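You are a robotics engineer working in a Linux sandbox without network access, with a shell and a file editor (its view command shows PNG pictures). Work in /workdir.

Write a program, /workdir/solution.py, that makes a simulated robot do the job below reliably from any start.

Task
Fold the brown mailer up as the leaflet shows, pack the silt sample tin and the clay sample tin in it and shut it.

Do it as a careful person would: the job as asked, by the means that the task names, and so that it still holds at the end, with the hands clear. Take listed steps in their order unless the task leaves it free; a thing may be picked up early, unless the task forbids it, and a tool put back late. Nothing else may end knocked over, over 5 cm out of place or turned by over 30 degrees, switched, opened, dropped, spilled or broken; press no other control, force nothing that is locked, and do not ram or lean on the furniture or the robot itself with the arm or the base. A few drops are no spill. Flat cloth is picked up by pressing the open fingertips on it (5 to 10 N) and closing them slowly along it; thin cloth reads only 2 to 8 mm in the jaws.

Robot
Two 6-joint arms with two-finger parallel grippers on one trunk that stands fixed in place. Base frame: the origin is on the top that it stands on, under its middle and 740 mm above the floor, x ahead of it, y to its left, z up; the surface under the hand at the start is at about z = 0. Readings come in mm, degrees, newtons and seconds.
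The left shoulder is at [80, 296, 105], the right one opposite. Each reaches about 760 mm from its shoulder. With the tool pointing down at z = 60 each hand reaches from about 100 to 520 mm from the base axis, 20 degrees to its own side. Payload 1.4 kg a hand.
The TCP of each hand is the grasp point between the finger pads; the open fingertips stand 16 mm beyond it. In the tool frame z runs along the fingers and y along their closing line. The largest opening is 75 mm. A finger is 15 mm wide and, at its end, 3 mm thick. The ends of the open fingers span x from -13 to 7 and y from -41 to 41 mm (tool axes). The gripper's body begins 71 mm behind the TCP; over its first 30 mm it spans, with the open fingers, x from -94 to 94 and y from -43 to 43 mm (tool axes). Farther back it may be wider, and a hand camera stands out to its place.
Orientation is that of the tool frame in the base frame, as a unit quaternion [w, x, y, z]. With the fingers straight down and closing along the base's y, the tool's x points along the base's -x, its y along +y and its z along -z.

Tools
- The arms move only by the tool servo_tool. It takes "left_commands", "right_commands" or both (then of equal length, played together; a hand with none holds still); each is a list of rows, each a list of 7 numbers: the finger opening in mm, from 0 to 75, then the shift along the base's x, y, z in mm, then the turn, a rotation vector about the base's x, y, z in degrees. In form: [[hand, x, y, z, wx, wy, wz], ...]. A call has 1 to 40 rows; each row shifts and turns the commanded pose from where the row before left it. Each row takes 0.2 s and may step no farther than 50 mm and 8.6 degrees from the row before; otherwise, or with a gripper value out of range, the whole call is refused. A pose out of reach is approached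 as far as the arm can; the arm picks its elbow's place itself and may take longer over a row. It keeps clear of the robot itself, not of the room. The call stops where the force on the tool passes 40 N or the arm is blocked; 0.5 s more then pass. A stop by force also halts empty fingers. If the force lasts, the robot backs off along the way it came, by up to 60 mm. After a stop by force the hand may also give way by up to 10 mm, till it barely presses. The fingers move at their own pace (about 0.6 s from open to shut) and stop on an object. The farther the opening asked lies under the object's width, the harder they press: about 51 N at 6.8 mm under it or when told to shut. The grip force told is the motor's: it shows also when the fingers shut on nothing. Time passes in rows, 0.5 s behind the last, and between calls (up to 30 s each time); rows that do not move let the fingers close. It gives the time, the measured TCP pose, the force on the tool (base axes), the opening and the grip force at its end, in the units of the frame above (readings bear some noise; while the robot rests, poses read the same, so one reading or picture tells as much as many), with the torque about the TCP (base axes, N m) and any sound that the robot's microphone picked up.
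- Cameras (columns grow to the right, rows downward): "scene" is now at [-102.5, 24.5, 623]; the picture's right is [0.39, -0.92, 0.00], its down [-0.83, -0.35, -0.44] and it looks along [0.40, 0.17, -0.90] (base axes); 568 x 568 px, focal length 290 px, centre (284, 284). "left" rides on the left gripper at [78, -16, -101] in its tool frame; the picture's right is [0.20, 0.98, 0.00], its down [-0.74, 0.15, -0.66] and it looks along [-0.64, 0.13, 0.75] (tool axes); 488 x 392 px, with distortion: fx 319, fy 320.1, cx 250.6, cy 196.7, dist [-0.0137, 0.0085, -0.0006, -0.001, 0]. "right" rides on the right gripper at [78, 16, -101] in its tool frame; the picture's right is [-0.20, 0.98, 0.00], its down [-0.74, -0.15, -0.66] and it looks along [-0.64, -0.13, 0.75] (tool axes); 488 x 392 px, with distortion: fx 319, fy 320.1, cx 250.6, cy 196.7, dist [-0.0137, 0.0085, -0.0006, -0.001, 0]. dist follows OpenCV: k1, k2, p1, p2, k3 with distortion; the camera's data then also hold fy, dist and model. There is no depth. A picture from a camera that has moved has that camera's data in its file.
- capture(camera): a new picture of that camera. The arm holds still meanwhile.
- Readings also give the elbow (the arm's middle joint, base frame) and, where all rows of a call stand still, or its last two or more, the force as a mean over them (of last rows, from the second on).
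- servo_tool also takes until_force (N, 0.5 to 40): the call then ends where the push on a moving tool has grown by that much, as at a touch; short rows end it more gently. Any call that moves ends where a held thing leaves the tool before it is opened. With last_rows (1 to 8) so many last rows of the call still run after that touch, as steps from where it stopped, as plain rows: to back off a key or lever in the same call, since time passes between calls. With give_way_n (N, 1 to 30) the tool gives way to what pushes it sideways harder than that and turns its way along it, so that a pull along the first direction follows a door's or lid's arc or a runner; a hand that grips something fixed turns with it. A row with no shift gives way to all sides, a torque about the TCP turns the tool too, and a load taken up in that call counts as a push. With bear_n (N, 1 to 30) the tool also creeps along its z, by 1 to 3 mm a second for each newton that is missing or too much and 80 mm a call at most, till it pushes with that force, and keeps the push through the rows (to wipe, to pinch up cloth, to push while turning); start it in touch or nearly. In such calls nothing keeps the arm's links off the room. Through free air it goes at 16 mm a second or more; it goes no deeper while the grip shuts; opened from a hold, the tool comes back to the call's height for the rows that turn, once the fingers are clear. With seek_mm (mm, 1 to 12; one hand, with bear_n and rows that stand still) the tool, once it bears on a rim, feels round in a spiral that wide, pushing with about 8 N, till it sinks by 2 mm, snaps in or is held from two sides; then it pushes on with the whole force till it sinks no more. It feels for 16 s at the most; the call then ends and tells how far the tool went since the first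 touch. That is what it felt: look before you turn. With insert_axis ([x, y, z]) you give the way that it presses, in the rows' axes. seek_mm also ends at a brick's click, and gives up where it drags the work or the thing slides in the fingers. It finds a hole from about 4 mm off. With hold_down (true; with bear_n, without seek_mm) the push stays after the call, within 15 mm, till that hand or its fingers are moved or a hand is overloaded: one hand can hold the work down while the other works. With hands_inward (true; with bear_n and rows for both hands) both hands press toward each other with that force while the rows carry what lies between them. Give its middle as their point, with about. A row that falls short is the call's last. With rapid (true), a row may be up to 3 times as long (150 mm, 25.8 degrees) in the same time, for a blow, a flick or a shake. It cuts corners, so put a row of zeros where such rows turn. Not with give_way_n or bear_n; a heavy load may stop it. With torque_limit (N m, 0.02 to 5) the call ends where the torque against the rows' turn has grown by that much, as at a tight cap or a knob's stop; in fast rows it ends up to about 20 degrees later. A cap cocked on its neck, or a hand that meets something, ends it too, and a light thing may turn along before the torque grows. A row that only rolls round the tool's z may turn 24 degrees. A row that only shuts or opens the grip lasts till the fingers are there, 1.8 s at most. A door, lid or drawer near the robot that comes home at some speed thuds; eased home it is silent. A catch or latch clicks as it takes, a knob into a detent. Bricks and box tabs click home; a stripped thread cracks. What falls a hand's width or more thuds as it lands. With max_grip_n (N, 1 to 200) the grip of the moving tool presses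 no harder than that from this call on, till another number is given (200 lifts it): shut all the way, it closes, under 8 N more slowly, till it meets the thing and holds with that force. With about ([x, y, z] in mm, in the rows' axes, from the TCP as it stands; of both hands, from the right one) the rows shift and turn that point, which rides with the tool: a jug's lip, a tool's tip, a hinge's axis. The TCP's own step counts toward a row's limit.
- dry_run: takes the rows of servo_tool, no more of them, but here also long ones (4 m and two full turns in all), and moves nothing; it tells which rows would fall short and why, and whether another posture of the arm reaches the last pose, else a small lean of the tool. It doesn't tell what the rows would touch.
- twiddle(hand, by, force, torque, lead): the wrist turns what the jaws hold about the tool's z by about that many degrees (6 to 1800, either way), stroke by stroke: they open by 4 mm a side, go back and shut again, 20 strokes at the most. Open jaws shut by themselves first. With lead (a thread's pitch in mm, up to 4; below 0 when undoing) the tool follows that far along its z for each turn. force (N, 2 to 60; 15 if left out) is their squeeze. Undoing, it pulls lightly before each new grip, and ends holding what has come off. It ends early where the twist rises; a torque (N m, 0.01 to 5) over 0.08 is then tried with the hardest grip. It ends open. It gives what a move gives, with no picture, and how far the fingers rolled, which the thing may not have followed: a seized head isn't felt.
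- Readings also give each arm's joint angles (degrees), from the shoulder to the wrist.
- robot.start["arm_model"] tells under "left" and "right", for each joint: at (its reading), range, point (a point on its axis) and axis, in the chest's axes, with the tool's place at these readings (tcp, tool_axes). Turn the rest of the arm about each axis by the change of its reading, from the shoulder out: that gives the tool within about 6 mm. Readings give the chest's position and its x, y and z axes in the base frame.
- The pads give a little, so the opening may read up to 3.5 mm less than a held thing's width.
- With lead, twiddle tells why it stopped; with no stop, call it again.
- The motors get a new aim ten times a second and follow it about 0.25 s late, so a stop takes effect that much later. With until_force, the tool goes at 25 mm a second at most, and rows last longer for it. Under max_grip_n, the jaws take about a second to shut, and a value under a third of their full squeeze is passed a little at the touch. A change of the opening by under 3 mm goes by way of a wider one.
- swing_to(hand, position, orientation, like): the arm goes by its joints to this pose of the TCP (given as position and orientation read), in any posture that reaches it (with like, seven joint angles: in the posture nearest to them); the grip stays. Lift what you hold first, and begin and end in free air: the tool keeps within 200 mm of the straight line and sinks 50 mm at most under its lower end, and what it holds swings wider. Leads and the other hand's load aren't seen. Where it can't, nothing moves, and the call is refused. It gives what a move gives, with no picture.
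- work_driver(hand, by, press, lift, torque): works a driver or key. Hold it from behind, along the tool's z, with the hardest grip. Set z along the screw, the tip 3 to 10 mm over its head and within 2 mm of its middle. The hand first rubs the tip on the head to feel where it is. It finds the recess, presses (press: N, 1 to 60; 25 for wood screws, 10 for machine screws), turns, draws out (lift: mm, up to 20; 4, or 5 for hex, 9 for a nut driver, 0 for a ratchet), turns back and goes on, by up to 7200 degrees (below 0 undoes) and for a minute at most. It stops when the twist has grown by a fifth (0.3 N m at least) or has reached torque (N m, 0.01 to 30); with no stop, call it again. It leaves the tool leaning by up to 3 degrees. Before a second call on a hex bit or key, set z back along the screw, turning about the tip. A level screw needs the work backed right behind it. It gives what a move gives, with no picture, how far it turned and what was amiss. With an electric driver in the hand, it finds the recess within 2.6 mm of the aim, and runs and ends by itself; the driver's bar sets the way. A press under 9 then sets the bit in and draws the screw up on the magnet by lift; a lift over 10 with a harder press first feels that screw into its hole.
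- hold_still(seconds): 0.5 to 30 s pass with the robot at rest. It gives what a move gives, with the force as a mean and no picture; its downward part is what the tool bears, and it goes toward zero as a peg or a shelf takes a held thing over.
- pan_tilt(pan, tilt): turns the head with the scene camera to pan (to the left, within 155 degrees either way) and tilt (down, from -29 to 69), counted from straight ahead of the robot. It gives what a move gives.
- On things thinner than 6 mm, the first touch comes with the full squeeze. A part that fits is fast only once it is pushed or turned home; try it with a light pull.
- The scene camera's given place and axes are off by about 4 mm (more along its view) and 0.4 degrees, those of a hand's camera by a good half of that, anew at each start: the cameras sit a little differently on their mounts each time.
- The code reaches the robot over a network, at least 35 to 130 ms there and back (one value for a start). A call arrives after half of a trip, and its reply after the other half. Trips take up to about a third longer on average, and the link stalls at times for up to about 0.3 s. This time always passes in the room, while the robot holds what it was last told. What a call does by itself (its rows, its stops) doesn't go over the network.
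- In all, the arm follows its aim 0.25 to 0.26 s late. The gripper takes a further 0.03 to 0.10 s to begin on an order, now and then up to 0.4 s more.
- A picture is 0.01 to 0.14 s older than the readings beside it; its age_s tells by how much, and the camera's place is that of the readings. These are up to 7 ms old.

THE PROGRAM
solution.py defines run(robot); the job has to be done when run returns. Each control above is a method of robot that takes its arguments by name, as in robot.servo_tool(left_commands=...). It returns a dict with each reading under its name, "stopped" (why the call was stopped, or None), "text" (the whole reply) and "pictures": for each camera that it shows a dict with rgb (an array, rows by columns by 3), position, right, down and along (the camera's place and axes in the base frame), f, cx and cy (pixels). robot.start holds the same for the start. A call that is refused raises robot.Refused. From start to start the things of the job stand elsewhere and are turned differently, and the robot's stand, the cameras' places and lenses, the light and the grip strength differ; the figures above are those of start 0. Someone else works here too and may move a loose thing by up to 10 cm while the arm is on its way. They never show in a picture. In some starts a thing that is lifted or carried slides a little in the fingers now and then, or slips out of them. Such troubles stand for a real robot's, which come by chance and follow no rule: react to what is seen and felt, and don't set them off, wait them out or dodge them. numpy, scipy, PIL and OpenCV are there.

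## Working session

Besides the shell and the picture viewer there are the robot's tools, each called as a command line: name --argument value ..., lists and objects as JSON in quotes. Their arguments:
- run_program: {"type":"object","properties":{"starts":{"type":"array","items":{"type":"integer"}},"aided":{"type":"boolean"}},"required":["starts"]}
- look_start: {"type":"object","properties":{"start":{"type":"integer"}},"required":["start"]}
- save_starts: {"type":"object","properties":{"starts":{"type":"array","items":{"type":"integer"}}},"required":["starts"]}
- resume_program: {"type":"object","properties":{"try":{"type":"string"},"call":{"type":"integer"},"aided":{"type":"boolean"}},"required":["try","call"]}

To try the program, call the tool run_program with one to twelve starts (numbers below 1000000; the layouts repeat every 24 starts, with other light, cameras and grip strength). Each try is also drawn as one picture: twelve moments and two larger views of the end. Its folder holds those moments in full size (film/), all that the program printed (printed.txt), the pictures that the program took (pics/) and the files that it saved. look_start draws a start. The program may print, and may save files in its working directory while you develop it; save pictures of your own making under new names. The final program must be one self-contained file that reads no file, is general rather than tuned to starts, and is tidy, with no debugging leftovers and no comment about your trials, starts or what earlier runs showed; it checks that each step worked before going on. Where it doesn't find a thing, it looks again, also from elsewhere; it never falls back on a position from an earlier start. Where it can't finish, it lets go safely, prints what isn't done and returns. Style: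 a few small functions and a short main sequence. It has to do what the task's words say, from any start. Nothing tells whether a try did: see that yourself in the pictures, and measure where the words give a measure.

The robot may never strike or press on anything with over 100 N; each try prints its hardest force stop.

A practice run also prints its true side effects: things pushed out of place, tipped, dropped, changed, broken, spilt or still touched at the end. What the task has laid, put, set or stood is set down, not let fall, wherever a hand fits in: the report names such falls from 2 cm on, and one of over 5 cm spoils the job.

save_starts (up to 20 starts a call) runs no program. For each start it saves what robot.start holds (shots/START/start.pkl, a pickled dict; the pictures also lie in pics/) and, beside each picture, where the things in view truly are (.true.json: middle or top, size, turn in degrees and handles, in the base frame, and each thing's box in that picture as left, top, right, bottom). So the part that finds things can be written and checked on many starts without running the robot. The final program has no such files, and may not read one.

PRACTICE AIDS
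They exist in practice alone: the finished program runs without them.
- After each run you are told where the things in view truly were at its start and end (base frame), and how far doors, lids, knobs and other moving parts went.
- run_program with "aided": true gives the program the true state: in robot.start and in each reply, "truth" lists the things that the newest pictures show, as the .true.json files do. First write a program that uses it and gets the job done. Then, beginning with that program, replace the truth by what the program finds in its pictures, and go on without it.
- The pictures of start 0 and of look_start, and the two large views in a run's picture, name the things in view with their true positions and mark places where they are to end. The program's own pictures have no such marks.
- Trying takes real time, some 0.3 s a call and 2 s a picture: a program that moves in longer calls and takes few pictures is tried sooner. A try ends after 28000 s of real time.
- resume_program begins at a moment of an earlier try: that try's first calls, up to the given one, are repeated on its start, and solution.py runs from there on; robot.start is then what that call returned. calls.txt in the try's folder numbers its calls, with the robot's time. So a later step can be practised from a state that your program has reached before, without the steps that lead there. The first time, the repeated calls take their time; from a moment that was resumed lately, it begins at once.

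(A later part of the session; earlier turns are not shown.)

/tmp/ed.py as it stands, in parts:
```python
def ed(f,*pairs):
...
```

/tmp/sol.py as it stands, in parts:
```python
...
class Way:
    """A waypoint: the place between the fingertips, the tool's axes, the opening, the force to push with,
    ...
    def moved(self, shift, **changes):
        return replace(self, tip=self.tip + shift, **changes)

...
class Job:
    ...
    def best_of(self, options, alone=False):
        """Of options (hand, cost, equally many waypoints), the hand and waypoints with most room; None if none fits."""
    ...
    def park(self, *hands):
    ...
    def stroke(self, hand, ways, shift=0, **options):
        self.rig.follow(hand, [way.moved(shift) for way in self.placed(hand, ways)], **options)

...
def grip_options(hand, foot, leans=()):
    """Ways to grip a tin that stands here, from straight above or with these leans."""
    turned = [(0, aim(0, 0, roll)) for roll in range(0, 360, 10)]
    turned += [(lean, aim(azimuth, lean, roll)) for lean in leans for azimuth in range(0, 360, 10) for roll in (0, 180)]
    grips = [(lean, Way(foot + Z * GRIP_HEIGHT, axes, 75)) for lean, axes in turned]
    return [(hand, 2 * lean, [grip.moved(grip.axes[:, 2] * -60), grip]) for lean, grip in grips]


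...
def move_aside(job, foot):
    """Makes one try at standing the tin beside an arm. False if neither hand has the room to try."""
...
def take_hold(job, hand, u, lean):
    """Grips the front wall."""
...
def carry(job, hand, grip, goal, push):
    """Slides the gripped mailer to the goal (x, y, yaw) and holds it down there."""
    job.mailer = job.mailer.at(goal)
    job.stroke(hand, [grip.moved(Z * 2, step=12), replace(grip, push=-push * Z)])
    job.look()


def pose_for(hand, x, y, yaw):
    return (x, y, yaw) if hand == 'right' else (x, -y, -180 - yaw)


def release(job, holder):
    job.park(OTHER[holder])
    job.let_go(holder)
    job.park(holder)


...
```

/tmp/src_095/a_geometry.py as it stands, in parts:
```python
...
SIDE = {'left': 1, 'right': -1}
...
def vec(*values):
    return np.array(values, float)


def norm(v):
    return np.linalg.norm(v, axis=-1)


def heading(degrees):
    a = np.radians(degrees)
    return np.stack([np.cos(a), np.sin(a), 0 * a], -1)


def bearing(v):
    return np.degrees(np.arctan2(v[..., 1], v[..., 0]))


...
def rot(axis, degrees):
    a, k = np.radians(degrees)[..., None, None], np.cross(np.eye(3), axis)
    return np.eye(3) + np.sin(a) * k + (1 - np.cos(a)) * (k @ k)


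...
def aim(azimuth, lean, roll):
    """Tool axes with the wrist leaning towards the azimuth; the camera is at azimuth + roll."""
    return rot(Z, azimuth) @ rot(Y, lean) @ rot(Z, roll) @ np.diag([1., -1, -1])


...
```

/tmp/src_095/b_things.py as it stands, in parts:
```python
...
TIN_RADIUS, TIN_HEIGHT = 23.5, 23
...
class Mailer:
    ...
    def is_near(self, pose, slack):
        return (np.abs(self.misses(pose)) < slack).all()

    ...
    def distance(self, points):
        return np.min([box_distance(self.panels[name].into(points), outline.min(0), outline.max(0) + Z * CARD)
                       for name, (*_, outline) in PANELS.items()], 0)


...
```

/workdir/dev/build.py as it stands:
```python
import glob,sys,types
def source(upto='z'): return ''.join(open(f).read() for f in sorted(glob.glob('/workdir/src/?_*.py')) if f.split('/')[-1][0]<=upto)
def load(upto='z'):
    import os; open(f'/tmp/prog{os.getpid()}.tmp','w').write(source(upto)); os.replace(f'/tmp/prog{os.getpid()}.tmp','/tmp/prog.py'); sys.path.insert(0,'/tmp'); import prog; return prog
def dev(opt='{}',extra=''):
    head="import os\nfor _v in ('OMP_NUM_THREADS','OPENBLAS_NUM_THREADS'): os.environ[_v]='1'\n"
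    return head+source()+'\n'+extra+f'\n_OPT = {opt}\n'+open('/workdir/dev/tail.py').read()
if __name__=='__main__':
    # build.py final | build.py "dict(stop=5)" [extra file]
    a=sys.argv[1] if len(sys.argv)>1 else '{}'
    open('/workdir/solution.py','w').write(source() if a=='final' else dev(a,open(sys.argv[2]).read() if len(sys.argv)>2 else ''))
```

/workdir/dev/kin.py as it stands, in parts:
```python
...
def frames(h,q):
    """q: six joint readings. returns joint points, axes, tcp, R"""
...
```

```bash
cd /workdir; cat src/g_strokes.py; cat src/e_room.py
```

```text
# ---------------------------------------------------------------- strokes, for the right hand in the mailer's frame

def spoke(out, angle):
    """The direction from a crease along a panel that lay towards the bearing out and is now folded up by the angle."""
    return heading(out) * np.cos(np.radians(angle)) + Z * np.sin(np.radians(angle))


def behind_lid(u, radius, angle, off=4):
    """A place just outside the back wall and lid when they stand at the angle."""
    return vec(u, 54, 1.5) + spoke(90, angle) * radius + spoke(90, angle - 90) * off


def prise_ways(crease, out, length, roll, squeeze, tilt, end):
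    """From the table the fingertips press into a panel's edge and rise, so that friction takes the edge along."""
    def at(angle, sink, push):
        return Way(crease + spoke(out, angle) * length + heading(out) * 2.5 - Z * sink, aim(out, 1 - tilt * angle, roll),
                   0, push, 2, .2)
    return [at(0, 0, (0, 0, 0)).moved(heading(out) * 7), at(0, 2, -squeeze * heading(out))] + [
        at(t, .5, 3 * spoke(out, t + 90) - squeeze * spoke(out, t)) for t in (8, 14, *range(20, end + 1, 5))]


def lid_lift_ways():
    """Lifts the lid and back wall by the rear edge of the raised wing, and holds them past upright."""
    def axes(t):
        return rot(Y, np.interp(t, [0, 45], [12, 25])) @ aim(80, np.interp(t, [0, 45], [8, 0]), 180)

    def edge(t, radius, drop):
        return vec(98, 54, -drop) + spoke(90, t) * radius + spoke(90, t + 90) * 7

    def inwards(t):
        return -.3 * X - .95 * spoke(90, t)
    ways = [Way(edge(0, 159, 7) + Z * z, axes(0), step=step) for z, step in ((45, 15), (10, 15), (0, 6))]
    ways += [Way(edge(0, 146, 6), axes(0), 0, 5 * inwards(0), 3, .2)]
    ways += [Way(edge(t, 140, drop) + Y * 5, axes(t), 0, push * inwards(t) + 1.3 * spoke(90, t + 90) + Z * 2 * (t < 60), 4, .2)
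             for t, push, drop in ((8, 4, 6), (18, 4, 6), (30, 3.6, 6), (42, 2.4, 6), (55, 1.2, 7), (70, 0, 11), (85, 0, 18))]
    return ways + [Way(behind_lid(93, 118, 100, 2), axes(100), 0, 2 * spoke(90, 190), stay=10)] + [
        Way(behind_lid(*place), axes(100), step=10) for place in ((98, 122, 80), (98, 125, 65), (145, 125, 65))]


def lid_scoop_ways(start):
    """Reaches in from the side under the lid, which is raised to the start angle, and holds it past upright."""
    def at(t, u=60, push=2.2, **more):
        axes = aim(*(np.interp(t, [10, 97], ends) for ends in ((-9, 30), (49, 58), (-85, -110))))
        tip = behind_lid(u, 116, t, np.interp(t, [40, 97], [14, 4]))
        return Way(np.maximum(tip, (0, 0, 5)), axes, 0, push * spoke(90, t + 90), **more)
    beside = at(start - 7, 140, 0, step=12)
    return [beside.moved(Z * 40), beside, at(start - 7, push=0), *(at(t) for t in np.linspace(start, 97, 7)[:-1]),
            at(97, stay=10), at(75, push=0, step=10), at(42, push=0, step=10), at(42, 145, 0, step=12)]


def front_ways():
    """Gets under the front wall, which is prised up a little, takes it over and presses it down inside.

    The fingers rise faster than the wall's edge, which would jam if it had to slide up them."""
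    crease, length = vec(-25, -54, 0), 54.5

    def lean(t):
        return np.interp(t, [22, 70, 110], [5, 12, 30])

    def axes(t):
        return aim(-90, lean(t), 90)

    def under(t, drop):
        return crease + spoke(-90, t) * length - Z * (drop - 1) - Y * (2.6 + drop * np.tan(np.radians(10 - lean(t))))

    def behind(t, radius):
        return crease + Z * 1.5 + spoke(-90, t) * radius + spoke(-90, t - 90) * 3.7
    ways = [Way(crease + vec(0, -length - 12, 1), axes(0)), Way(under(22, 20), axes(22), 0, Y * 6, 3, .2)]
    ways += [Way(under(t, drop), axes(t), 0, 3 * spoke(-90, t + 90) - push * spoke(-90, t), 3, .2)
             for t, drop, push in ((36, 18, 9), (52, 15.5, 7), (70, 13, 3.6))]
    ways += [Way(behind(t, radius), axes(t), 0, push * spoke(-90, t + 90), 4, .2)
             for t, radius, push in ((92, 42, 4), (120, 40, 5), (140, 38, 8))]
    upright = aim(-90, 15, 90)
    ways += [Way(behind(115, 44), upright, step=4), Way(behind(125, 44), upright, step=4)]
    ways += [Way(behind(t, 44), upright, 0, push * spoke(-90, t + 90), 2, stay)
             for t, push, stay in ((135, 4, .2), (140, 8, .2), (145, 14, .2), (150, 20, .2), (152, 26, 15))]
    return ways + [Way(behind(t, radius), upright) for t, radius in ((140, 48), (120, 48), (100, 48), (90, 75))]


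def back_ways(start):
    """Takes the lid from the start angle far over the base, so that the back wall springs back to upright."""
    def axes(t):
        return rot(Y, np.interp(t, [90, 130], [25, 18])) @ aim(85, np.interp(t, [46, 100], [3, 5]), 180)

    def under(t, off):
        return behind_lid(76, 148, t, 0) + vec(0, off, -14)
    ways = [Way(under(start, 25) + (45, 0, 20), axes(0)), Way(under(start, 20), axes(0), step=12)]
    ways += [Way(under(t, 5), axes(t), 0, push * spoke(90, t + 90)) for t, push in ((start, 0), (65, 1.5), (85, 2.5))
             if t >= start]
    ways += [Way(behind_lid(u, radius, t), axes(t), 0, push * spoke(90, t + 90))
             for t, radius, u, push in ((100, 126, 71, 2.5), (120, 100, 61, 3), (128, 70, 56, 3), (131, 46, 56, 4))]
    ways += [Way(behind_lid(56, 46, 148), axes(148), 0, 9 * spoke(90, 238), 2, 12)]
    ways += [Way(behind_lid(u, radius, t, 5), axes(t), step=8)
             for t, radius, u in ((135, 50, 56), (122, 100, 66), (102, 126, 76), (78, 135, 79))]
    return ways + [Way(behind_lid(145, 135, 78), axes(72), step=15)]


def upright_ways(start):
    """Pushes the flap from behind till the back wall, which leans outwards at the start angle, is upright."""
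    axes = aim(-10, 45, 10)
    first, last = (Way(behind_lid(50, 185, t), axes, step=15) for t in (start - 11, 80))
    return [first.moved((45, 0, 45)), first, Way(behind_lid(50, 185, 93), axes, step=9, stay=1.4), last,
            last.moved((110, 0, 20), step=25)]


def ear_ways(wall, angles, stay, *keys):
    """Pushes an ear through the angles, and leaves it. Meanwhile the hand goes through the keys: azimuth, lean, roll
    and the fingertips' height. They start low and rise, or the wall would tip inwards and jam the ear on the card."""
    def at(t, off=4.5, push=0, **more):
        ear = Mailer({wall: 87, f'right {wall} ear': t}).panels[f'right {wall} ear']
        *turn, height = (np.interp(t, np.linspace(angles[0], angles[-1], len(keys)), values) for values in zip(*keys))
        return Way(ear.out(vec(119, (54 + height) * (1 if wall == 'back' else -1), 1.5 - off)), aim(*turn), 0, ear.R @ Z * push,
                   **more)
    beside, rest = at(angles[0], 15, step=10), angles[-1] * .57
    return ([beside.moved(beside.axes[:, 2] * -48), beside,
             *(at(t, push=2, step=5) for t in angles[:-1]), at(angles[-1], push=3, step=5, stay=stay)],
            [at((angles[-1] + rest) / 2, step=8), at(rest - 14, step=8), at(rest - 14, step=15).moved((8, 0, 34))])


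BACK_EAR_OVER = ear_ways('back', (-46, -23, 0, 25, 50, 72, 95), 1.4,
                         (50, 20, -90, 10), (33, 31, -96, 9), (15, 42, -101, 15), (-2, 53, -107, 22))
BACK_EAR_HOME = ear_ways('back', (44, 66, 90, 113, 136, 158), 10, (-5, 50, 38, 20), (-25, 39, 82, 26))
FRONT_EAR_HOME = ear_ways('front', (-50, -26, -2, 23, 48, 73, 98, 123, 147), 10,
                          (-54, 22, 55, 14), (-28, 24, 66, 20), (34, 42, 18, 29))


def pinched_turn(path, stay_at, stay):
    """Pinches a panel at the first of the path's places and axes, takes it along the path and lets it go."""
    ways = [Way(*place, stay=stay * (k == stay_at)) for k, place in enumerate(path)]
    first, last = ways[0], ways[-1]
    return [first.moved(first.axes[:, 2] * -58, gap=44), replace(first, gap=44, step=12), replace(first, stay=.8),
            *ways[1:], replace(last, gap=24, stay=.4), last.moved(last.axes[:, 2] * -58, gap=24, step=12)]


def wing_back_ways():
    """Flattens the wing that was prised up, as it would be in the side wall's way."""
    return pinched_turn([(vec(77, 54, 118) + heading(-t) * 20, aim(-t, 45, 0)) for t in (22, 3, -16, -35, -19, -3)], 3, 5)


def flap_ways():
    def at(t):
        return vec(54, 54, 56.4) + rot(X, -t / 10.8) @ Z * 104.7 + rot(X, t) @ Z * 24, rot(X, t) @ aim(0, 90, 0)
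    return pinched_turn([at(t) for t in (*np.linspace(0, 108, 6), 65)], 5, 7)


def wing_ways():
    """One finger sweeps the wing round to the inside of the lid; then the jaws shut on both."""
    axes = aim(0, 80, 0)

    def sweep(u, v, gap, push=(0, 0), **more):
        return Way(vec(u, v + gap / 2 + 1.5, 106), axes, gap, (*push, 0), **more)

    def squeeze(u, gap, **more):
        return Way(vec(u, 56 - gap / 2, 106), axes, gap, **more)
    return [sweep(150, 84, 54).moved(Z * 15), sweep(106, 84, 54, step=12),
            *(sweep(*place) for place in ((108, 50, 54, (0, -1.5)), (108, 34, 54, (0, -2.5)), (101, 21, 54, (-1, -2)),
                                          (89, 15, 54, (-2, -1)), (74, 19, 54, (-2, 0)), (63, 25, 42, (-2, 1)),
                                          (56, 30, 33, (-1, 1)))),
            squeeze(51, 24, push=-X, stay=.4), squeeze(49, 12, stay=8), squeeze(70, 36, step=8),
            squeeze(125, 44, step=8).moved(Z * 15)]


def front_grip(u, lean):
    """The jaws shut on the upright front wall."""
    return Way(vec(u, -54, 28), aim(0, lean, 0))


def tumble_ways(grip):
    """Rolls the mailer, held by the front wall, onto its side wall and back, which breaks that crease."""
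    crease = vec(88.3, 0, 0)
    return [Way(crease + rot(Y, t) @ (grip.tip - crease), rot(Y, t) @ grip.axes, 0, -5 * Z, 8, 5 * (t == 62))
            for t in (*np.linspace(0, 62, 10)[1:], *np.linspace(62, 0, 8)[1:])]


def lifting(u, z, side, lean, gap, push, step=6):
    """The inner finger is at u and z; the tool leans to the side and to the front."""
    axes = rot(Y, side) @ aim(-90, lean, 0)
    return Way(vec(u, -6, z) + axes[:, 1] * np.sign(axes[0, 1]) * gap / 2, axes, gap, vec(*push), step)


def astride(u, v, z, gap, push=0, step=4, stay=0):
    return Way(vec(u, v, z), aim(-90, 38, 0), gap, -push * Z, step, stay)


# The inner finger lifts the side wall and bends its lining over; from the top if the lining is bent already.
SIDE_UP = [lifting(*place) for place in (
    (213, 50, 22, 15, 0, (0, 0, 0)), (195, 28, 24, 15, 0, (0, 0, 0), 12), (170, 36, 30, 15, 0, (0, 0, 0)),
    (152, 55, 30, 26.5, 0, (-1, 0, 0)), (130, 68, 30, 38, 0, (-2, 0, 0)), (110, 76, 22.5, 38, 14, (-2, 0, 0)),
    (92, 82, 15, 38, 28, (-2, 0, 0)), (74, 82, 7.5, 38, 42, (-2, 0, 0)), (63, 72, 0, 38, 42, (-2, 0, -1)))]
SIDE_UP_AGAIN = [lifting(*place) for place in (
    (125, 95, 30, 38, 56, (0, 0, 0)), (88, 62, 30, 38, 56, (0, 0, 0), 10), (70, 62, 22, 38, 42, (-1, 0, 0)),
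    (63, 56, 8, 38, 38, (-1, 0, -1)))]
# The jaws straddle the side wall, fold its lining down inside and close in on both.
LINING_DOWN = [astride(84, -6, 52, 42, 3, stay=.4), astride(82, -6, 36, 42, 3), astride(78, 0, 22, 40, 1),
               astride(76, 0, 11, 38, stay=.4), astride(78, 0, 11, 27, step=10, stay=.8), astride(80, 0, 14, 21, step=10, stay=.8)]
SIDE_LEAVE = [astride(84, 0, 14, 30, stay=.8), astride(84, -26, 75, 30, step=12)]


def tab_ways(gap):
    """The jaws shut to the gap and draw the lining down, so that its tabs go into their slots."""
    return [astride(82, -2, 17, 15, step=10, stay=.8), astride(84, -4, 23, 12.5, step=10), astride(84, -4, 23, gap, stay=.8),
            astride(84, 3, 9, gap, step=2, stay=.4)]


# The open fingers push the shut mailer by its back wall towards the front.
SHOVE = [Way(vec(0, v, z), aim(-90, 0, 0), 60, step=10) for v, z in ((78, 90), (78, 22), (-10, 22), (5, 22), (5, 90))]


LID_VIEW = Way(vec(140, -30, 130), aim(0, 30, 0), 75)


def down(angle):
    """The direction back along the lid, or the flap, when it has turned by the angle from upright."""
    return rot(X, angle) @ -Z


def on_lid(lid, pad, tilt, gap, push, stay=0):
    """The front finger is at the pad, counted from the flap's crease, and the other behind it; the tool tilts to the front."""
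    return Way(vec(0, 54, 56.4) - 104.7 * down(lid) + pad + down(tilt + 90) * gap / 2,
               rot(X, tilt) @ aim(0, np.interp(lid, [20, 73], [40, 8]), 0), gap, push, stay=stay)


def pressing(lid, tilt, gap, push, stay=0):
    """The rear finger presses on the lid."""
    return on_lid(lid, 24 * down(lid) + 1.5 * down(lid + 90) - down(tilt + 90) * gap, tilt, gap, -push * down(lid + 90), stay)


def tuck_ways(lid, flap):
    """From these angles on, one finger lies on the lid and the other keeps the flap folded under until it is well
    behind the front wall."""
    def fork(lid, flap, radius, gap, push, stay=0):
        pad = radius * down(lid + flap - 180) + 1.5 * down(lid + flap - 270)
        return on_lid(lid, pad, np.interp(lid, [22, 73, 79], [0, 42, 39]), gap, -push * Z, stay)
    lids = np.linspace(lid, 22 + .68 * lid, 4)
    ways = [fork(*key) for key in zip(lids, np.linspace(flap, 122, 4), (31, 29, 27, 26), (56, 47, 38, 30), (0, 3, 4, 2.5))]
    ways += [fork(t, 127, 26, 30, 2.5) for t in (35, 50, 62, 73) if t > lids[-1] + 2]
    return [ways[0].moved(Z * 35), *ways, fork(79, 127, 22, 30, 2.5, .6),
            pressing(79, 27, 33, 2, .4), pressing(79, 18, 40, 2, .4), pressing(81, 15, 60, 3, .4)]


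LID_HOME = [pressing(92.5, 15, 60, 8, 20), pressing(90, 15, 60, 0).moved(Z * 8), pressing(90, 15, 60, 0).moved(Z * 70, step=12)]


# ---------------------------------------------------------------- moving about

# Room to keep from the arm's own body, the other arm, the mailer, the table, the tins, the leaflet and the walls.
ROOM_IN_TRANSIT = vec(24, 18, 15, 20, 15, 25, 15)
HARDNESS = vec(2, 2, 1, 1, 1, 1, 2)
ROOM_AT_WORK = vec(6, 8, 3, 5, 8, 12, 3)
PARK, READY = vec(12, -15, 95, 72, 90, 0), vec(20, -28, 112, 70, 90, 0)
IS_FINGER = np.arange(len(BALL_LINK)) >= len(BALLS)
ELBOW_CORNERS = 38 * np.isin(BALL_RADIUS, (50, 42))  # how much farther than its balls the elbow may touch a wall
HEADROOM = 560
FAR = 999.


def ball_gaps(centres, others, radii):
    squares = (centres ** 2).sum(-1)[..., None] + (others ** 2).sum(-1)[..., None, :]
    return (np.sqrt(np.maximum(squares - 2 * centres @ np.swapaxes(others, -1, -2), 0)) - radii).min(-1)


def body_gaps(centres):
    inner = BALL_LINK <= 1
    near = np.minimum(ball_gaps(centres, centres[..., inner, :], BALL_RADIUS[inner]), ball_gaps(centres, PLATES, 44))
    return np.minimum(np.where(BALL_LINK >= 3, near, FAR), ball_gaps(centres, STAND[:, :3], STAND[:, 3]))


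def outwards(hand, points):
    """How far the points are to the hand's side, and half ahead of it."""
    return points @ heading(SIDE[hand] * vec(90, 45)).T


def cheapest_path(nodes, intrusion, tests):
    """From the first posture to the second; legs are tested as they come into question. Also its worst intrusion."""
    lengths = (np.abs(nodes[:, None] - nodes) * [8, 8, 6, 4, 4, 3]).max(2)
    costs, tested = lengths + 60, np.full(lengths.shape, np.nan)
    while True:
        spent = np.isfinite(tested).sum() > tests
        before, path = dijkstra(costs + spent * 1e6 * np.isnan(tested), indices=0, return_predecessors=True)[1], [1]
        while path[0]:
            path.insert(0, before[path[0]])
        untested = [(a, b) for a, b in zip(path, path[1:]) if np.isnan(tested[a, b])]
        if not untested:
            return tested[path[:-1], path[1:]].max(), nodes[path]
        for a, b in untested:
            tested[a, b] = intrusion(np.linspace(nodes[a], nodes[b], int(lengths[a, b] / 16) + 3)).max()
            costs[a, b] += 150 * tested[a, b]


class Job:
    """What is known of the things on the table, and the motions that keep clear of them."""

    def __init__(self, robot):
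        self.rig = Rig(robot)
        self.mailer = self.leaflet = self.leaflet_home = self.table = None
        self.tins = []
        self.span = dict.fromkeys(SIDE, (497, 535))  # how far to each side, and half ahead of it, there is surely no wall
        self.sightings, self.lies, self.barred = [], [], []
        self.clicks_before = {}
        self.refused = {hand: [] for hand in SIDE}  # postures at work that the robot would not take
        self.trail = dict.fromkeys(SIDE, PARK[None])  # postures that each arm has lately come through
        self.random = np.random.default_rng(0)

    def gaps(self, hand, q, opening, alone=False):
        """The centres of the arm's balls, and how far each ball is from each kind of obstacle.

        Alone, the other arm counts as parked and the mailer as flat."""
        other = OTHER[hand], PARK if alone else self.rig.q(OTHER[hand]), self.rig.gap[OTHER[hand]]
        read, true = ball_centres(hand, q, opening), self.rig.centres(hand, q, opening)
        gaps = np.full((*true.shape[:-1], 7), FAR)
        gaps[..., 0] = np.minimum(body_gaps(read), body_gaps(true) + 5)
        gaps[..., 1] = np.minimum(ball_gaps(read, ball_centres(*other), BALL_RADIUS),
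                                  ball_gaps(true, self.rig.centres(*other), BALL_RADIUS) + 5)
        if self.mailer and not alone:
            gaps[..., 2] = self.mailer.distance(true)
        gaps[..., 3] = true[..., 2]
        if self.tins:
            gaps[..., 4] = ball_gaps(true, np.array(self.tins) + Z * 8, TIN_RADIUS + 2)
        if self.leaflet:
            gaps[..., 5] = leaflet_distance(self.leaflet, true)
        gaps[..., 6] = np.minimum((self.span[hand] - outwards(hand, true)).min(-1) - ELBOW_CORNERS, HEADROOM - true[..., 2])
        gaps[..., BALL_LINK == 0, :] = FAR
        return true, gaps - BALL_RADIUS[:, None]

    def ease(self, hand, tips, axes, opening=0, alone=False):
        """How much room the arm has to spare at these places; the fingers may touch what they work on."""
        q = self.rig.posture_for(hand, tips, axes)
        ease = np.min([3 * spare(q) - 6, *(np.abs(q - other).max(-1) - 16 for other in self.refused[hand])], 0)
        reached = ease > 0
        if reached.any():
            gaps = self.gaps(hand, q[reached], opening, alone)[1] - ROOM_AT_WORK
            gaps[:, IS_FINGER, 2:5] = FAR
            ease[reached] = np.minimum(ease[reached], gaps.min((1, 2)))
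        return ease

    def best_of(self, options, alone=False):
        """Of options (hand, cost, equally many waypoints), the hand and waypoints with most room; None if none fits."""
        scored = []
        for hand in {option[0] for option in options}:
            own = [option for option in options if option[0] == hand]
            tips, axes = (np.array([[getattr(way, part) for way in ways] for *_, ways in own]) for part in ('tip', 'axes'))
            ease = self.ease(hand, tips, axes, own[0][2][0].gap, alone).min(1)
            scored += [(min(room, 25) - cost, hand, ways) for room, (_, cost, ways) in zip(ease, own) if room > 0]
        return max(scored, key=lambda s: s[0])[1:] if scored else None

    def vias(self, hand, start, goal, count):
        """Postures through which the arm might get round things."""
        vias = []
        for q in (start, goal):
            tool = tool_frame(hand, q)
            shifts = (Z * 45, Z * 100, tool.R[:, 2] * -60, *heading(np.arange(0, 360, 60)) * 90 + Z * 30)
            vias += [posture(hand, tool.p + shift, tool.R) for shift in shifts]
            vias += [np.r_[READY[:4], q[4:]]]
        for along in (0, .5, 1):
            q = start + along * (goal - start)
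            vias += [q + (READY - q) * [0, back, back, back, 0, 0] for back in (.3, .6, 1)]
        q = start + self.random.uniform(-.5, 1.5, (count, 1)).clip(0, 1) * (goal - start)
        far = self.random.random((count, 1)) ** 2
        q += (READY - q) * far * self.random.random((count, 6))
        vias = np.r_[vias, q + self.random.normal(size=(count, 6)) * [18, 12, 12, 20, 20, 30] * (.3 + far)]
        limit = np.maximum(np.abs(tool_frame(hand, np.array([start, goal])).p).max(0) + 20, (400, 400, 380))
        return vias[(spare(vias) > 4) & (np.abs(tool_frame(hand, vias).p) < limit).all(1)]

    def route(self, hand, goal, opening, blocked):
        """The postures of a short way to the goal that keeps clear of everything, and of the blocked postures."""
        start = self.rig.q(hand)
        end_centres, end_gaps = self.gaps(hand, np.array([start, goal]), opening)

        def intrusion(q):
            centres, gaps = self.gaps(hand, q, opening)
            away = norm(centres[:, None] - end_centres)[..., None]
            wanted = np.minimum(ROOM_IN_TRANSIT, (end_gaps - 1.5 + .15 * away).min(1))
            return np.max([((wanted - gaps) * HARDNESS).max((1, 2)), 5 * (min(4, spare(start), spare(goal)) - spare(q)),
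                           *(16 - np.abs(q - other).max(1) for other in blocked)], 0).clip(0)
        worst, path = FAR, np.array([start, goal])
        for count in (40, 80, 160, 240, 320):
            near = self.random.choice(path, count // 2) + self.random.normal(0, 6, (count // 2, 6))
            vias = np.r_[path[1:-1], near, self.vias(hand, start, goal, count)]
            found = cheapest_path(np.r_[[start, goal], vias[intrusion(vias) < 3]], intrusion, 3 * count)
            worst, path = min((worst, path), found, key=lambda f: f[0])
            if worst < 3:
                return path
        back = cheapest_path(np.r_[[start, goal, PARK], self.trail[hand]], intrusion, 200)
        worst, path = min((worst, path), back, key=lambda f: f[0])
        return path if worst < 12 else None

    def travel(self, hand, goal, gap=None):
        gap = self.rig.gap[hand] if gap is None or self.rig.holds_tin(hand) else gap
        opening, blocked = max(gap, self.rig.opening(hand)), []
        while spare(goal) > -2 and len(blocked) < 4:
            path = self.route(hand, goal, opening, blocked)
            if path is None:
                break
            rows = joint_rows(hand, path, gap, lambda q: self.gaps(hand, q, opening)[1][..., HARDNESS > 1].min((1, 2)) < 26)
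            blocked.append(self.rig.first_blocked(hand, rows))
            if blocked[-1] is None:
                self.trail[hand] = np.r_[path[::-1], self.trail[hand]][:20]
                return self.rig.play({hand: rows})
        raise NoWay(f'no free way is found for the {hand} arm')

    def reach(self, hand, way):
        self.travel(hand, self.rig.posture_for(hand, way.tip, way.axes), way.gap)

    def can_follow(self, hand, ways):
        """Asks the robot whether the arm would get through these waypoints."""
        blocked = self.rig.first_blocked(hand, [(self.rig.command(hand, way), way.gap) for way in ways])
        self.refused[hand] += [] if blocked is None else [blocked]
        return blocked is None

    def park(self, *hands):
        for hand in hands:
            places = np.array([PARK, READY, READY + [-15, -12, 10, 0, 0, 0]])
            room = np.minimum(self.gaps(hand, places, 75)[1].min((1, 2)), 40)
            goal = places[room.argmax()]
            if np.abs(goal - self.rig.q(hand)).max() > 1:
                self.travel(hand, goal)
            self.rig.realign(hand)

    def picture(self, camera):
        return self.rig.picture(camera, self.leaflet)[0]

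    def look(self, **angles):
        """Finds where the mailer is now, and which of the given angles each named panel is at."""
        picture = self.picture('scene')

        def fitted(mailer):
            for name, tried in angles.items():
                mailer = search_angle(picture, mailer, name, tried)
            free = {'x': 10, 'y': 10, 'yaw': 5, **({'back': 4} if mailer['back'] > 10 else {})}
            return fit_outline(picture, mailer, free, (6, 4, 3, 2))
        mailer, _, share = fitted(self.mailer)
        if share < .7:
            other, _, other_share = fitted(search_pose(picture, self.mailer, 150, range(-40, 41, 5)))
            if other_share > share + .15 and agreement(picture, other)[0] > agreement(picture, mailer)[0]:
                mailer, share = other, other_share
        if share < .5:
            raise Trouble('the mailer is not made out')
        self.mailer = mailer if 'back' in angles else mailer.but({'back': self.mailer['back']})
        return share

    def placed(self, hand, ways):
        """The right hand's waypoints in the mailer's frame, made this hand's in the base frame."""
        return [way.of(hand).placed(self.mailer.frame) for way in ways]

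    def approach(self, hand, way):
        """Reaches a waypoint in the mailer's frame, and goes after the mailer if it is then seen elsewhere."""
        for _ in range(4):
            aimed, = self.placed(hand, [way])
            self.reach(hand, aimed)
            self.look()
            if norm(self.placed(hand, [way])[0].tip - aimed.tip) < 6:
                return
        raise Trouble('the mailer is not seen to stay in one place')

    def stroke(self, hand, ways, shift=0, **options):
        self.rig.follow(hand, [way.moved(shift) for way in self.placed(hand, ways)], **options)

    def lift(self, hand, height=45):
        here = self.rig.here(hand)
        self.rig.follow(hand, [here.moved(Z * 5, step=15), here.moved(Z * height, step=25)])

    def let_go(self, hand, gap=40):
        here = self.rig.here(hand)
        self.rig.follow(hand, [replace(here, step=15), replace(here, gap=gap, stay=.4),
                               here.moved(Z * 40 - here.axes[:, 2] * 30, gap=gap, step=15)])
```

```bash
cd /workdir; ls -d */ | head -50; ls tries 2>/dev/null | tail -30; cat dev/pm.py; nproc; uptime
```

```text
dev/
pics/
runs/
shots/
src/
start0/
import sys,glob
from PIL import Image, ImageDraw
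# pm.py run first last cam crop out
run,a,b,cam,out=sys.argv[1],int(sys.argv[2]),int(sys.argv[3]),sys.argv[4],sys.argv[5]
box=eval(sys.argv[6]) if len(sys.argv)>6 else None
names=[n for n in sorted(glob.glob(f'/workdir/runs/{run}/pics/*.png'),key=lambda n:int(n.split('/')[-1].split('_')[0])) if a<=int(n.split('/')[-1].split('_')[0])<=b and any(c in n for c in cam.split(','))][:42]
w,h=(270,210)
W=Image.new('RGB',(7*w,-(-len(names)//7)*h))
for i,n in enumerate(names):
    im=Image.open(n)
    if box and 'scene' in n: im=im.crop(box)
    im=im.resize((w,h),Image.LANCZOS); ImageDraw.Draw(im).text((3,3),n.split('/')[-1][:-4],fill='yellow'); W.paste(im,(i%7*w,i//7*h))
W.save(out)
2
 17:02:54 up 21:08,  0 users,  load average: 0.32, 0.21, 0.20
```

```bash
cd /workdir; ls runs | tail -14; r=$(ls runs | grep 102_start192); ls runs/$r/pics | awk -F_ '$1>=555 && $1<=600' | tr '\n' ' '; sed -n 565,582p runs/$r/calls.txt | cut -c1-220; python3 dev/pm.py $r 555 600 scene,left,right /tmp/a.png
```

```text
100_start142
101_start142
102_start192
102_start197
102_start199
102_start200
102_start201
102_start202
102_start204
102_start205
102_start210
102_start212
102_start214
102_start215
559_scene.json 559_scene.png 560_scene.json 560_scene.png 563_right.json 563_right.png 570_scene.json 570_scene.png 578_scene.json 578_scene.png 579_scene.json 579_scene.png 582_right.json 582_right.png 587_scene.json 587_scene.png 588_scene.json 588_scene.png 597_right.json 597_right.png 565 1075.3 s capture
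566 1075.6 s dry_run
567 1076.6 s servo_tool
568 1078.1 s servo_tool
569 1079.0 s servo_tool
570 1079.1 s capture
571 1079.4 s capture
572 1079.8 s dry_run
573 1081.3 s servo_tool
574 1082.1 s swing_to
575 1082.9 s dry_run
576 1086.8 s servo_tool
577 1087.7 s swing_to
578 1088.4 s dry_run
579 1093.2 s servo_tool
580 1093.3 s capture
581 1093.6 s capture
582 1094.0 s dry_run
```

View /tmp/a.png

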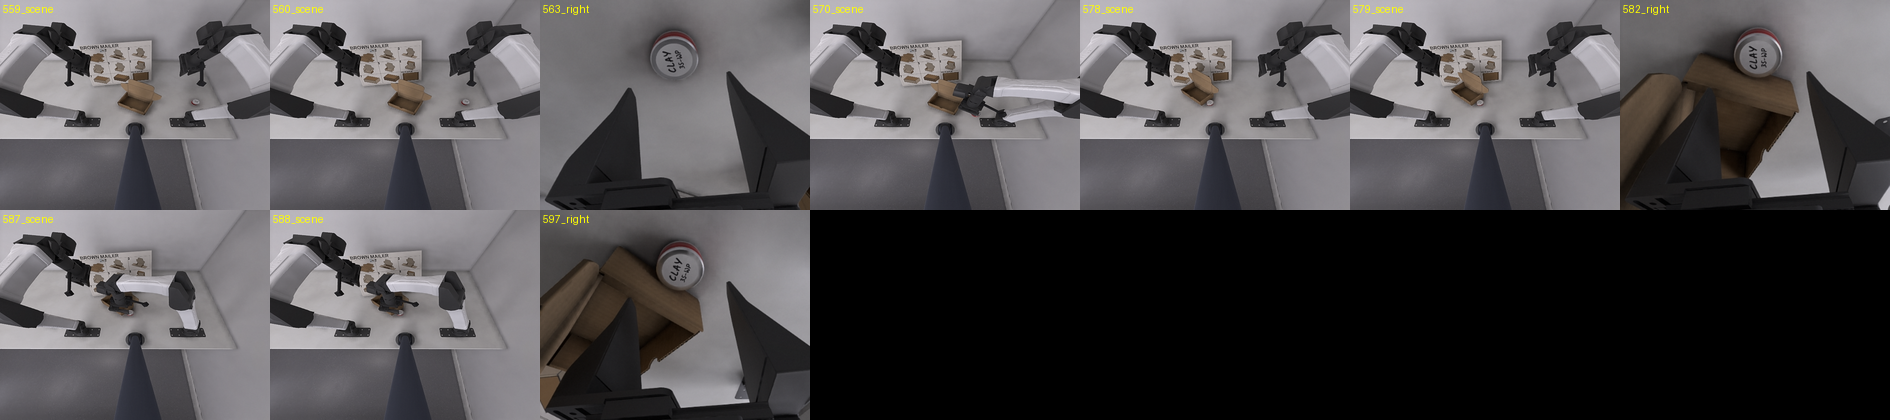

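```bash
cd /workdir; cat src/d_rig.py; grep -n "def find_tins" -A42 src/c_vision.py
```

```text
# ---------------------------------------------------------------- the robot

@dataclass
class Way:
    """A waypoint: the place between the fingertips, the tool's axes, the opening, the force to push with,
    the length of the steps that lead there and the seconds to stay."""
    tip: np.ndarray
    axes: np.ndarray
    gap: float = 0
    push: tuple = (0, 0, 0)
    step: float = 6
    stay: float = 0

    def placed(self, frame):
        return replace(self, tip=frame.out(self.tip), axes=frame.R @ self.axes, push=frame.R @ self.push)

    def moved(self, shift, **changes):
        return replace(self, tip=self.tip + shift, **changes)

    def of(self, hand):
        """The right hand's waypoint, mirrored if it is for the left."""
        if hand == 'right':
            return self
        flip = np.diag([-1., 1, 1])
        return replace(self, tip=flip @ self.tip, axes=flip @ self.axes * [1, -1, 1], push=flip @ self.push)


def between(start, end, gap, step):
    """Rows (frame, opening) that lead straight from one frame to another."""
    turn = to_rotvec(end.R @ start.R.T)
    count = max(1, int(np.ceil(max(norm(end.p - start.p) / step, norm(turn) / 7))))
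    return [(Frame(start.p + (end.p - start.p) * k, from_rotvec(turn * k) @ start.R), gap)
            for k in np.arange(1, count + 1) / count]


def steps_from(last, rows):
    """Rows (frame, opening) as the shifts and turns that the robot takes."""
    frames = [last] + [frame for frame, _ in rows]
    return [np.r_[gap, b.p - a.p, to_rotvec(b.R @ a.R.T)].tolist() for a, (b, gap) in zip(frames, rows)]


def joint_rows(hand, postures, gap, is_tight):
    """Rows that lead by the joints from the first of these postures through the others, at half speed where it is tight."""
    rows = []
    for start, end in zip(postures, postures[1:]):
        for count in range(1, 200):
            tool = tool_frame(hand, np.linspace(start, end, count + 1))
            turns = to_rotvec(tool.R[1:] @ tool.R[:-1].transpose(0, 2, 1))
            if norm(np.diff(tool.p, axis=0)).max() < 38 and norm(turns).max() < 8.2:
                break
        q = np.linspace(start, end, 2 * count + 1)[1:]
        tool = tool_frame(hand, q[is_tight(q) | (np.arange(len(q)) % 2 == 1)])
        rows += rows[-1:] + [(Frame(p, R), gap) for p, R in zip(tool.p, tool.R)]
    return rows


class Rig:
    """The robot as it truly stands and moves. Postures are joint angles as they are commanded and read."""

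    def __init__(self, robot):
        self.robot, self.reading = robot, robot.start
        self.errors = {'left': ARM_ERROR_MEAN, 'right': ARM_ERROR_MEAN, 'scene': np.zeros(6)}
        self.sent = {hand: self.read(hand) for hand in SIDE}
        self.gap = dict.fromkeys(SIDE, 75.)
        self.lenses = {hand: Picture(robot.start['pictures'][hand]) for hand in SIDE}
        self.mounts = {hand: self.read(hand).inverse() @ self.lenses[hand].camera for hand in SIDE}
        self.astray = set(SIDE)  # hands whose command is known only from a reading
        self.touches = []  # hand, its reading and the true height of its fingertips
        self.clicks = 0

    def call(self, name, **arguments):
        reply = getattr(self.robot, name)(**arguments)
        if 'clock' in reply:
            self.reading = reply
        self.clicks += reply['text'].count('click')
        return reply

    def read(self, hand):
        return Frame(vec(*self.reading[f'{hand}_position']),
                     Rotation.from_quat(np.roll(self.reading[f'{hand}_orientation'], -1)).as_matrix())

    def opening(self, hand):
        return self.reading[f'{hand}_finger_gap']

    def holds_tin(self, hand):
        return self.gap[hand] == 0 and self.opening(hand) > 35

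    def holds_card(self, hand):
        return .8 < self.opening(hand) < 8

    def q(self, hand):
        return posture(hand, self.sent[hand].p, self.sent[hand].R)

    def here(self, hand):
        """The waypoint at which the hand truly is."""
        tool = true_tool(hand, self.read(hand), self.errors[hand])
        return Way(tool.out(TIP), tool.R, self.gap[hand])

    def centres(self, hand, q, gap):
        errors = self.errors[hand]
        return stand_error(hand, errors).out(ball_centres(hand, q + joint_errors(hand, q, errors), gap))

    def posture_for(self, hand, tip, axes):
        stand = stand_error(hand, self.errors[hand])
        q = true = posture(hand, stand.into(tip - axes @ TIP), stand.R.T @ axes)
        for _ in range(2):
            q = true - joint_errors(hand, q, self.errors[hand])
        return q

    def command(self, hand, way):
        """The frame to send, which lies beyond the waypoint by as much as the joints give under the push."""
        q = self.posture_for(hand, way.tip, way.axes)
        if spare(q) < -2:
            raise Trouble(f'the {hand} hand cannot reach there')
        points, R, axes = chain(hand, q)
        torques = np.cross(axes, points[6] + R[5] @ TIP - points[:6]) @ way.push / 1000
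        return tool_frame(hand, q + np.degrees(torques / STIFFNESS))

    def force(self, hand):
        """What the fingertips push with."""
        return -vec(*self.reading[f'{hand}_wrist_force'])

    def play(self, rows, **options):
        """Sends rows (frame, opening) by hand; a hand with fewer stays at its last. False if a touch ended them."""
        while any(rows.values()):
            count = min(40, max(map(len, rows.values())))
            meant = {hand: (rows.get(hand, []) + (rows.get(hand) or [(self.sent[hand], self.gap[hand])])[-1:] * count)
                     for hand in SIDE}
            commands = {f'{hand}_commands': steps_from(self.sent[hand], meant[hand][:count]) for hand in rows}
            for hand in rows:
                self.sent[hand], self.gap[hand] = meant[hand][count - 1]
            reply = self.call('servo_tool', **commands, **options)
            stop = reply['stopped']
            if not stop and 'as far as the arm can' not in reply['text']:
                rows = {hand: part[count:] for hand, part in rows.items() if part[count:]}
                continue
            for hand in SIDE if stop else rows:
                self.sent[hand] = self.read(hand)
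                self.astray.add(hand)
            if stop and 'held thing' in stop:
                done = int(re.search(r'row (\d+)', stop)[1])
                rows = {hand: between(self.sent[hand], *meant[hand][done - 1], 10) + rows.get(hand, [])[done:]
                        for hand in SIDE}
            elif stop and options:
                return False
            else:
                raise Trouble(stop or 'an arm fell short')
        return True

    def follow(self, hand, ways, **options):
        rows, last = [], self.sent[hand]
        for way in ways:
            frame = self.command(hand, way)
            rows += between(last, frame, way.gap, way.step)
            last = frame
            if way.stay < 2:
                rows += rows[-1:] * round(way.stay / .2)
            else:
                self.play({hand: rows})
                self.call('hold_still', seconds=way.stay)
                rows = []
        return self.play({hand: rows}, **options)

    def first_blocked(self, hand, rows):
        """The posture of the first row that the robot says it would not get to; None if it gets to all."""
        rows = rows[::-(len(rows) // 40 + 1)][::-1]
        text = self.call('dry_run', **{f'{hand}_commands': steps_from(self.sent[hand], rows)})['text']
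        for row in re.findall(r'\(row (\d+)', text):
            frame, _ = rows[int(row) - 1]
            return posture(hand, frame.p, frame.R)

    def realign(self, hand):
        """In free air: makes the command known again."""
        if hand in self.astray:
            frame = self.sent[hand]
            self.call('swing_to', hand=hand, position=frame.p.tolist(), like=self.reading[f'{hand}_joint angles'],
                      orientation=np.roll(Rotation.from_matrix(frame.R).as_quat(), 1).tolist())
            self.astray.remove(hand)

    def land(self, hand, way):
        """Feels for the surface at the waypoint and learns from its height. Gives the shift that takes the waypoint onto it."""
        way = replace(way, push=(0, 0, 0))
        above = way.moved(Z * 17, step=15)
        self.follow(hand, [above])
        drift = (above.tip - self.here(hand).tip) * [.7, .7, 0]
        along, idle = way.axes[:, 2], self.force(hand)
        for height in (11, 6, 1.5, -3, -6, -9, -12):
            self.follow(hand, [way.moved(drift + (Z if height > 0 else -along) * height, step=3)])
            push = (self.force(hand) - idle) @ along
            if push > (7 if height > 0 else 4):
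                surface = way.tip[2] - .05 * push
                high = self.here(hand).tip[2] - surface
                self.touches.append((hand, self.read(hand), surface))
                self.errors[hand] = self.errors[hand] - high / 2 * ARM_HEIGHT_ERROR
                return drift + Z * high / 2
            if height > 5:
                idle = self.force(hand)
        self.follow(hand, [way.moved(Z * 45, step=15)])
        raise NoWay('no surface is felt under the fingertips')

    def pin(self, hand, way):
        """Presses the fingertips on the card with the waypoint's force."""
        way = way.moved(self.land(hand, way) + Z * 1.5)
        for _ in range(5):
            self.follow(hand, [way])
            missing = self.force(hand)[2] - way.push[2]
            if missing < 3:
                return
            way = replace(way, tip=np.r_[self.here(hand).tip[:2], way.tip[2] - missing / 4])

    def picture(self, camera, leaflet=None, data=None):
        """A picture with the camera's true frame, and the frame that was read."""
        picture = Picture(data or self.call('capture', camera=camera)['pictures'][camera])
        read = picture.camera
        picture.camera = true_camera(camera, read, camera in SIDE and self.read(camera), self.errors)
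        arms = [np.c_[self.centres(hand, posture(hand, self.read(hand).p, self.read(hand).R), self.opening(hand)),
                      BALL_RADIUS * 1.1 + 4] for hand in SIDE]
        picture.hide(np.concatenate([*arms, STAND]), leaflet)
        return picture, read


193:def find_tins(picture):
194-    """The feet of the tins in view. From above, a tin is a pale disc with dark lettering that stands out from its shade."""
195-    light = np.log(picture.rgb.min(2).clip(0) + .1)
196-    tops = np.dstack([*np.mgrid[-300:700:3, -750:750:3], np.full((334, 500), TIN_HEIGHT)])
197-    pixels, radius = picture.project(tops), np.hypot(*np.mgrid[-30:31:3, -30:31:3])
198-    text, label, rim, shade = (np.float32(ring / ring.sum()) for ring in (
199-        radius < 11, np.abs(radius - 16) < 3, np.abs(radius - 22) < 2, np.abs(radius - 26) < 3))
200-    likeness = np.pad(np.max([cv2.matchTemplate(picture.sample(light, pixels), template, cv2.TM_CCOEFF_NORMED)
201-                              for template in (label - shade, 2 * label - text - rim)], 0), 10)
202-    peaks = (likeness == cv2.dilate(likeness, np.ones((13, 13)))) & (likeness > .2)
203-    peaks &= cv2.blur(picture.sample(picture.clear, pixels), (11, 11)) > .7
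204-    peaks &= picture.camera.p[2] - TIN_HEIGHT > .45 * norm(tops - picture.camera.p)
205-    shifts = np.array([(a, b, 0) for a in range(-6, 7) for b in range(-6, 7)])
206-    spokes = heading(np.arange(0, 360, 15))[:, None] * np.arange(27)[:, None]
207-    found = []
208-    for top in tops[peaks][np.argsort(-likeness[peaks])[:30]]:
209-        polar = picture.sample(light, picture.project(top + shifts[:, None, None] + spokes))
210-        roundness = np.tanh((polar[..., 16:24] - polar[..., 19:27]) / .1).mean(1).max(1)
211-        best = roundness.argmax()
212-        if roundness[best] > .6 and polar[best, :, 14:20].max(1).mean() - polar[best, :, :11].mean() > .05:
213-            found.append((roundness[best], (top + shifts[best]) * [1., 1, 0]))
214-    return [foot for _, foot in sorted(found, key=lambda f: -f[0])]
215-
216-
217-# ---------------------------------------------------------------- calibration
218-
219-@dataclass
220-class Sighting:
221-    """The flat blank's edges in one picture, with the camera's and tool's frames as they were read."""
222-    camera: str
223-    picture: Picture
224-    camera_read: Frame
225-    tool_read: Frame
226-    edges: Edges
227-    lie: int
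228-
229-
230-def true_camera(camera, camera_read, tool_read, errors):
231-    if camera not in SIDE:
232-        return camera_read @ nudged(errors[camera])
233-    mount = tool_read.inverse() @ camera_read
234-    return true_tool(camera, tool_read, errors[camera]) @ mount @ nudged(errors[camera][15:])
235-
```

```bash
cd /workdir/dev; cat > fx.py <<'EOF'
from ed import ed
ed('h', """    # The front wall is held leaning outwards, which lifts its ear over the edge of the base.
    carry(job, holder, replace(grip, axes=rot(X, 4) @ grip.axes), pose_for""", """    carry(job, holder, grip, pose_for""",
"""pose_for(hand, 205, 0, -62)
    if job.mailer[wall] < 20 or not job.mailer.is_near(pose, (25, 25, 8)):""",
"""pose_for(hand, 205 + min(20, 10 * job.retries), 0, -62)
    if job.mailer[wall] < 20 or not job.mailer.is_near(pose, (12, 20, 8)):""",
"""    entry = Way(vec(190, -10, 78), aim(0, 0, 0))""", """    entry = Way(vec(190, -10, 92), aim(0, 0, 0))""",
"""down.moved(Z * 69, step=20)""", """down.moved(Z * 83, step=20)""",
"""        job.stroke(hand, [replace(entry, gap=56, step=25)])""", """        job.stroke(hand, [replace(entry, gap=56, step=25).moved(Z * -14)])""",
"""def pack_tins(job):
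    for _ in range(16):""", """def rearrange(job, foot, goal=(205, 0, -118)):
    \"\"\"Slides the mailer off a tin close beside it, or clears the way and brings the mailer back. False if there is no need.\"\"\"
    away = job.mailer.frame.p - foot
    if job.mailer.distance(foot) < 2 * TIN_RADIUS:
        goal = job.mailer.pose + 45 * heading(bearing(away))
    elif job.mailer.is_near(goal, (70, 70, 35)):
        return False
    elif norm(foot[:2] - goal[:2]) < 190:
        return move_aside(job, foot)
    hand = 'left' if away[1] > 0 else 'right'
    carry(job, hand, take_hold(job, hand, 25, 0), goal, 5)
    release(job, hand)
    return True


def pack_tins(job):
    for _ in range(12):""",
"""        taking = job.best_of([option for hand in SIDE for option in grip_options(hand, loose[0])])
""", """        if job.retries % 2 == 0 and rearrange(job, min(loose, key=job.mailer.distance)):
            continue
        taking = job.best_of([option for hand in SIDE for option in grip_options(hand, loose[0])])
""",
"""    for left in reversed(range(tries)):
        try:""", """    for job.retries in range(tries):
        try:""",
"""            if not left:
""", """            if job.retries == tries - 1:
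""")
ed('e', """        self.clicks_before = {}
""", """        self.clicks_before = {}
        self.retries = 0  # how often the step in hand has been begun afresh
""")
ed('f', """    around = [vec(x, y * s, 0) for x, y in ((60, 130), (130, 470), (300, 200), (340, 440), (480, 480)) for s in (1, -1)]
    for spot in (*likely, *around):
""", """    near = [spot + 75 * heading(turn) for spot in likely for turn in job.random.uniform(0, 360) + vec(0, 120, 240)]
    around = [vec(x, y * s, 0) + job.random.uniform(-12, 12, 3) * [1, 1, 0] * job.retries for s in (1, -1)
              for x, y in ((60, 130), (300, 200), (170, 400), (130, 470), (340, 440), (480, 480))]
    for spot in (*likely, *near, *sorted(around, key=lambda spot: abs(spot[1]))):
""",
"""def leaflet_grips(frames):
    \"\"\"Ways to grip a side edge of the leaflet where it stands in each of these frames.\"\"\"""",
"""def leaflet_grips(frames, out):
    \"\"\"Ways to grip a side edge of the leaflet, so far out from its middle, where it stands in each of these frames.\"\"\"""",
"vec(188 * end, height, -1)", "vec(out * end, height, -1)",
"""    rig = job.rig
    for _ in range(4):
        job.park(*SIDE)
        leaflet =""", """    rig, out = job.rig, 188
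    for _ in range(5):
        job.park(*SIDE)
        leaflet =""",
"leaflet_grips((leaflet, goal))", "leaflet_grips((leaflet, goal), out)",
"""            job.leaflet, grip, before = goal, there, after
""", """            job.leaflet, grip, before = goal, there, after
        else:
            out = max(152, out - 18)
""")
EOF
python3 fx.py; grep -n "def distance" -A10 ../src/b_things.py; grep -n "def is_near" -B12 -A3 ../src/b_things.py;  grep -n "SHEET\|TIN_" ../src/b_things.py ../src/a_geometry.py; grep -n "def heading" -A8 ../src/a_geometry.py; grep -n "def bearing" -A3 ../src/a_geometry.py; grep -n "persist\|retries" build.py mock2.py *.py | head; (timeout 150 python3 mock2.py "dict()" 0 > /tmp/m0.txt 2>&1 &  timeout 150 python3 mock2.py "dict()" 22 > /tmp/m22.txt 2>&1; wait); tail -3 /tmp/m0.txt /tmp/m22.txt; grep "no route\|TROUBLE" /tmp/trace22.txt /tmp/trace0.txt
```

```text
89:    def distance(self, points):
90-        return np.min([box_distance(self.panels[name].into(points), outline.min(0), outline.max(0) + Z * CARD)
91-                       for name, (*_, outline) in PANELS.items()], 0)
92-
93-
94-def box_distance(points, low, high):
95-    return norm(points - np.clip(points, low, high))
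96-
97-
98-def leaflet_distance(leaflet, points):
99-    """From the wedge that holds the sheet and its prop."""
65-    def __getitem__(self, name):
66-        return self.state.get(name, 0.)
67-
68-    def but(self, changes):
69-        return Mailer({**self.state, **changes})
70-
71-    def at(self, pose):
72-        return self.but(dict(zip(('x', 'y', 'yaw'), pose)))
73-
74-    def misses(self, pose):
75-        return pose_misses(self.pose, pose)
76-
77:    def is_near(self, pose, slack):
78-        return (np.abs(self.misses(pose)) < slack).all()
79-
80-    def place(self, points, panels):
../src/b_things.py:4:TIN_RADIUS, TIN_HEIGHT = 23.5, 23
../src/b_things.py:6:SHEET = Frame(vec(0, 0, 0), rot(X, 90 - LEAFLET_LEAN))  # the printed face, from the middle of its foot
../src/b_things.py:102:                       SHEET.into(local)[..., 2]], -1)
42:def heading(degrees):
43-    a = np.radians(degrees)
44-    return np.stack([np.cos(a), np.sin(a), 0 * a], -1)
45-
46-
47-def bearing(v):
48-    return np.degrees(np.arctan2(v[..., 1], v[..., 0]))
49-
50-
47:def bearing(v):
48-    return np.degrees(np.arctan2(v[..., 1], v[..., 0]))
49-
50-
final_b.py:2121:def persist(job, step, *arguments, tries=5):
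final_b.py:2136:            persist(job, *step)
fx.py:6:"""pose_for(hand, 205 + min(20, 10 * job.retries), 0, -62)
fx.py:30:""", """        if job.retries % 2 == 0 and rearrange(job, min(loose, key=job.mailer.distance)):
fx.py:35:        try:""", """    for job.retries in range(tries):
fx.py:38:""", """            if job.retries == tries - 1:
fx.py:42:        self.retries = 0  # how often the step in hand has been begun afresh
fx.py:47:    around = [vec(x, y * s, 0) + job.random.uniform(-12, 12, 3) * [1, 1, 0] * job.retries for s in (1, -1)
tail.py:138:            persist(job, _logged, *arguments, **({'tries': _OPT['tries']} if 'tries' in _OPT else {}))
tail: option used in invalid context -- 3
```

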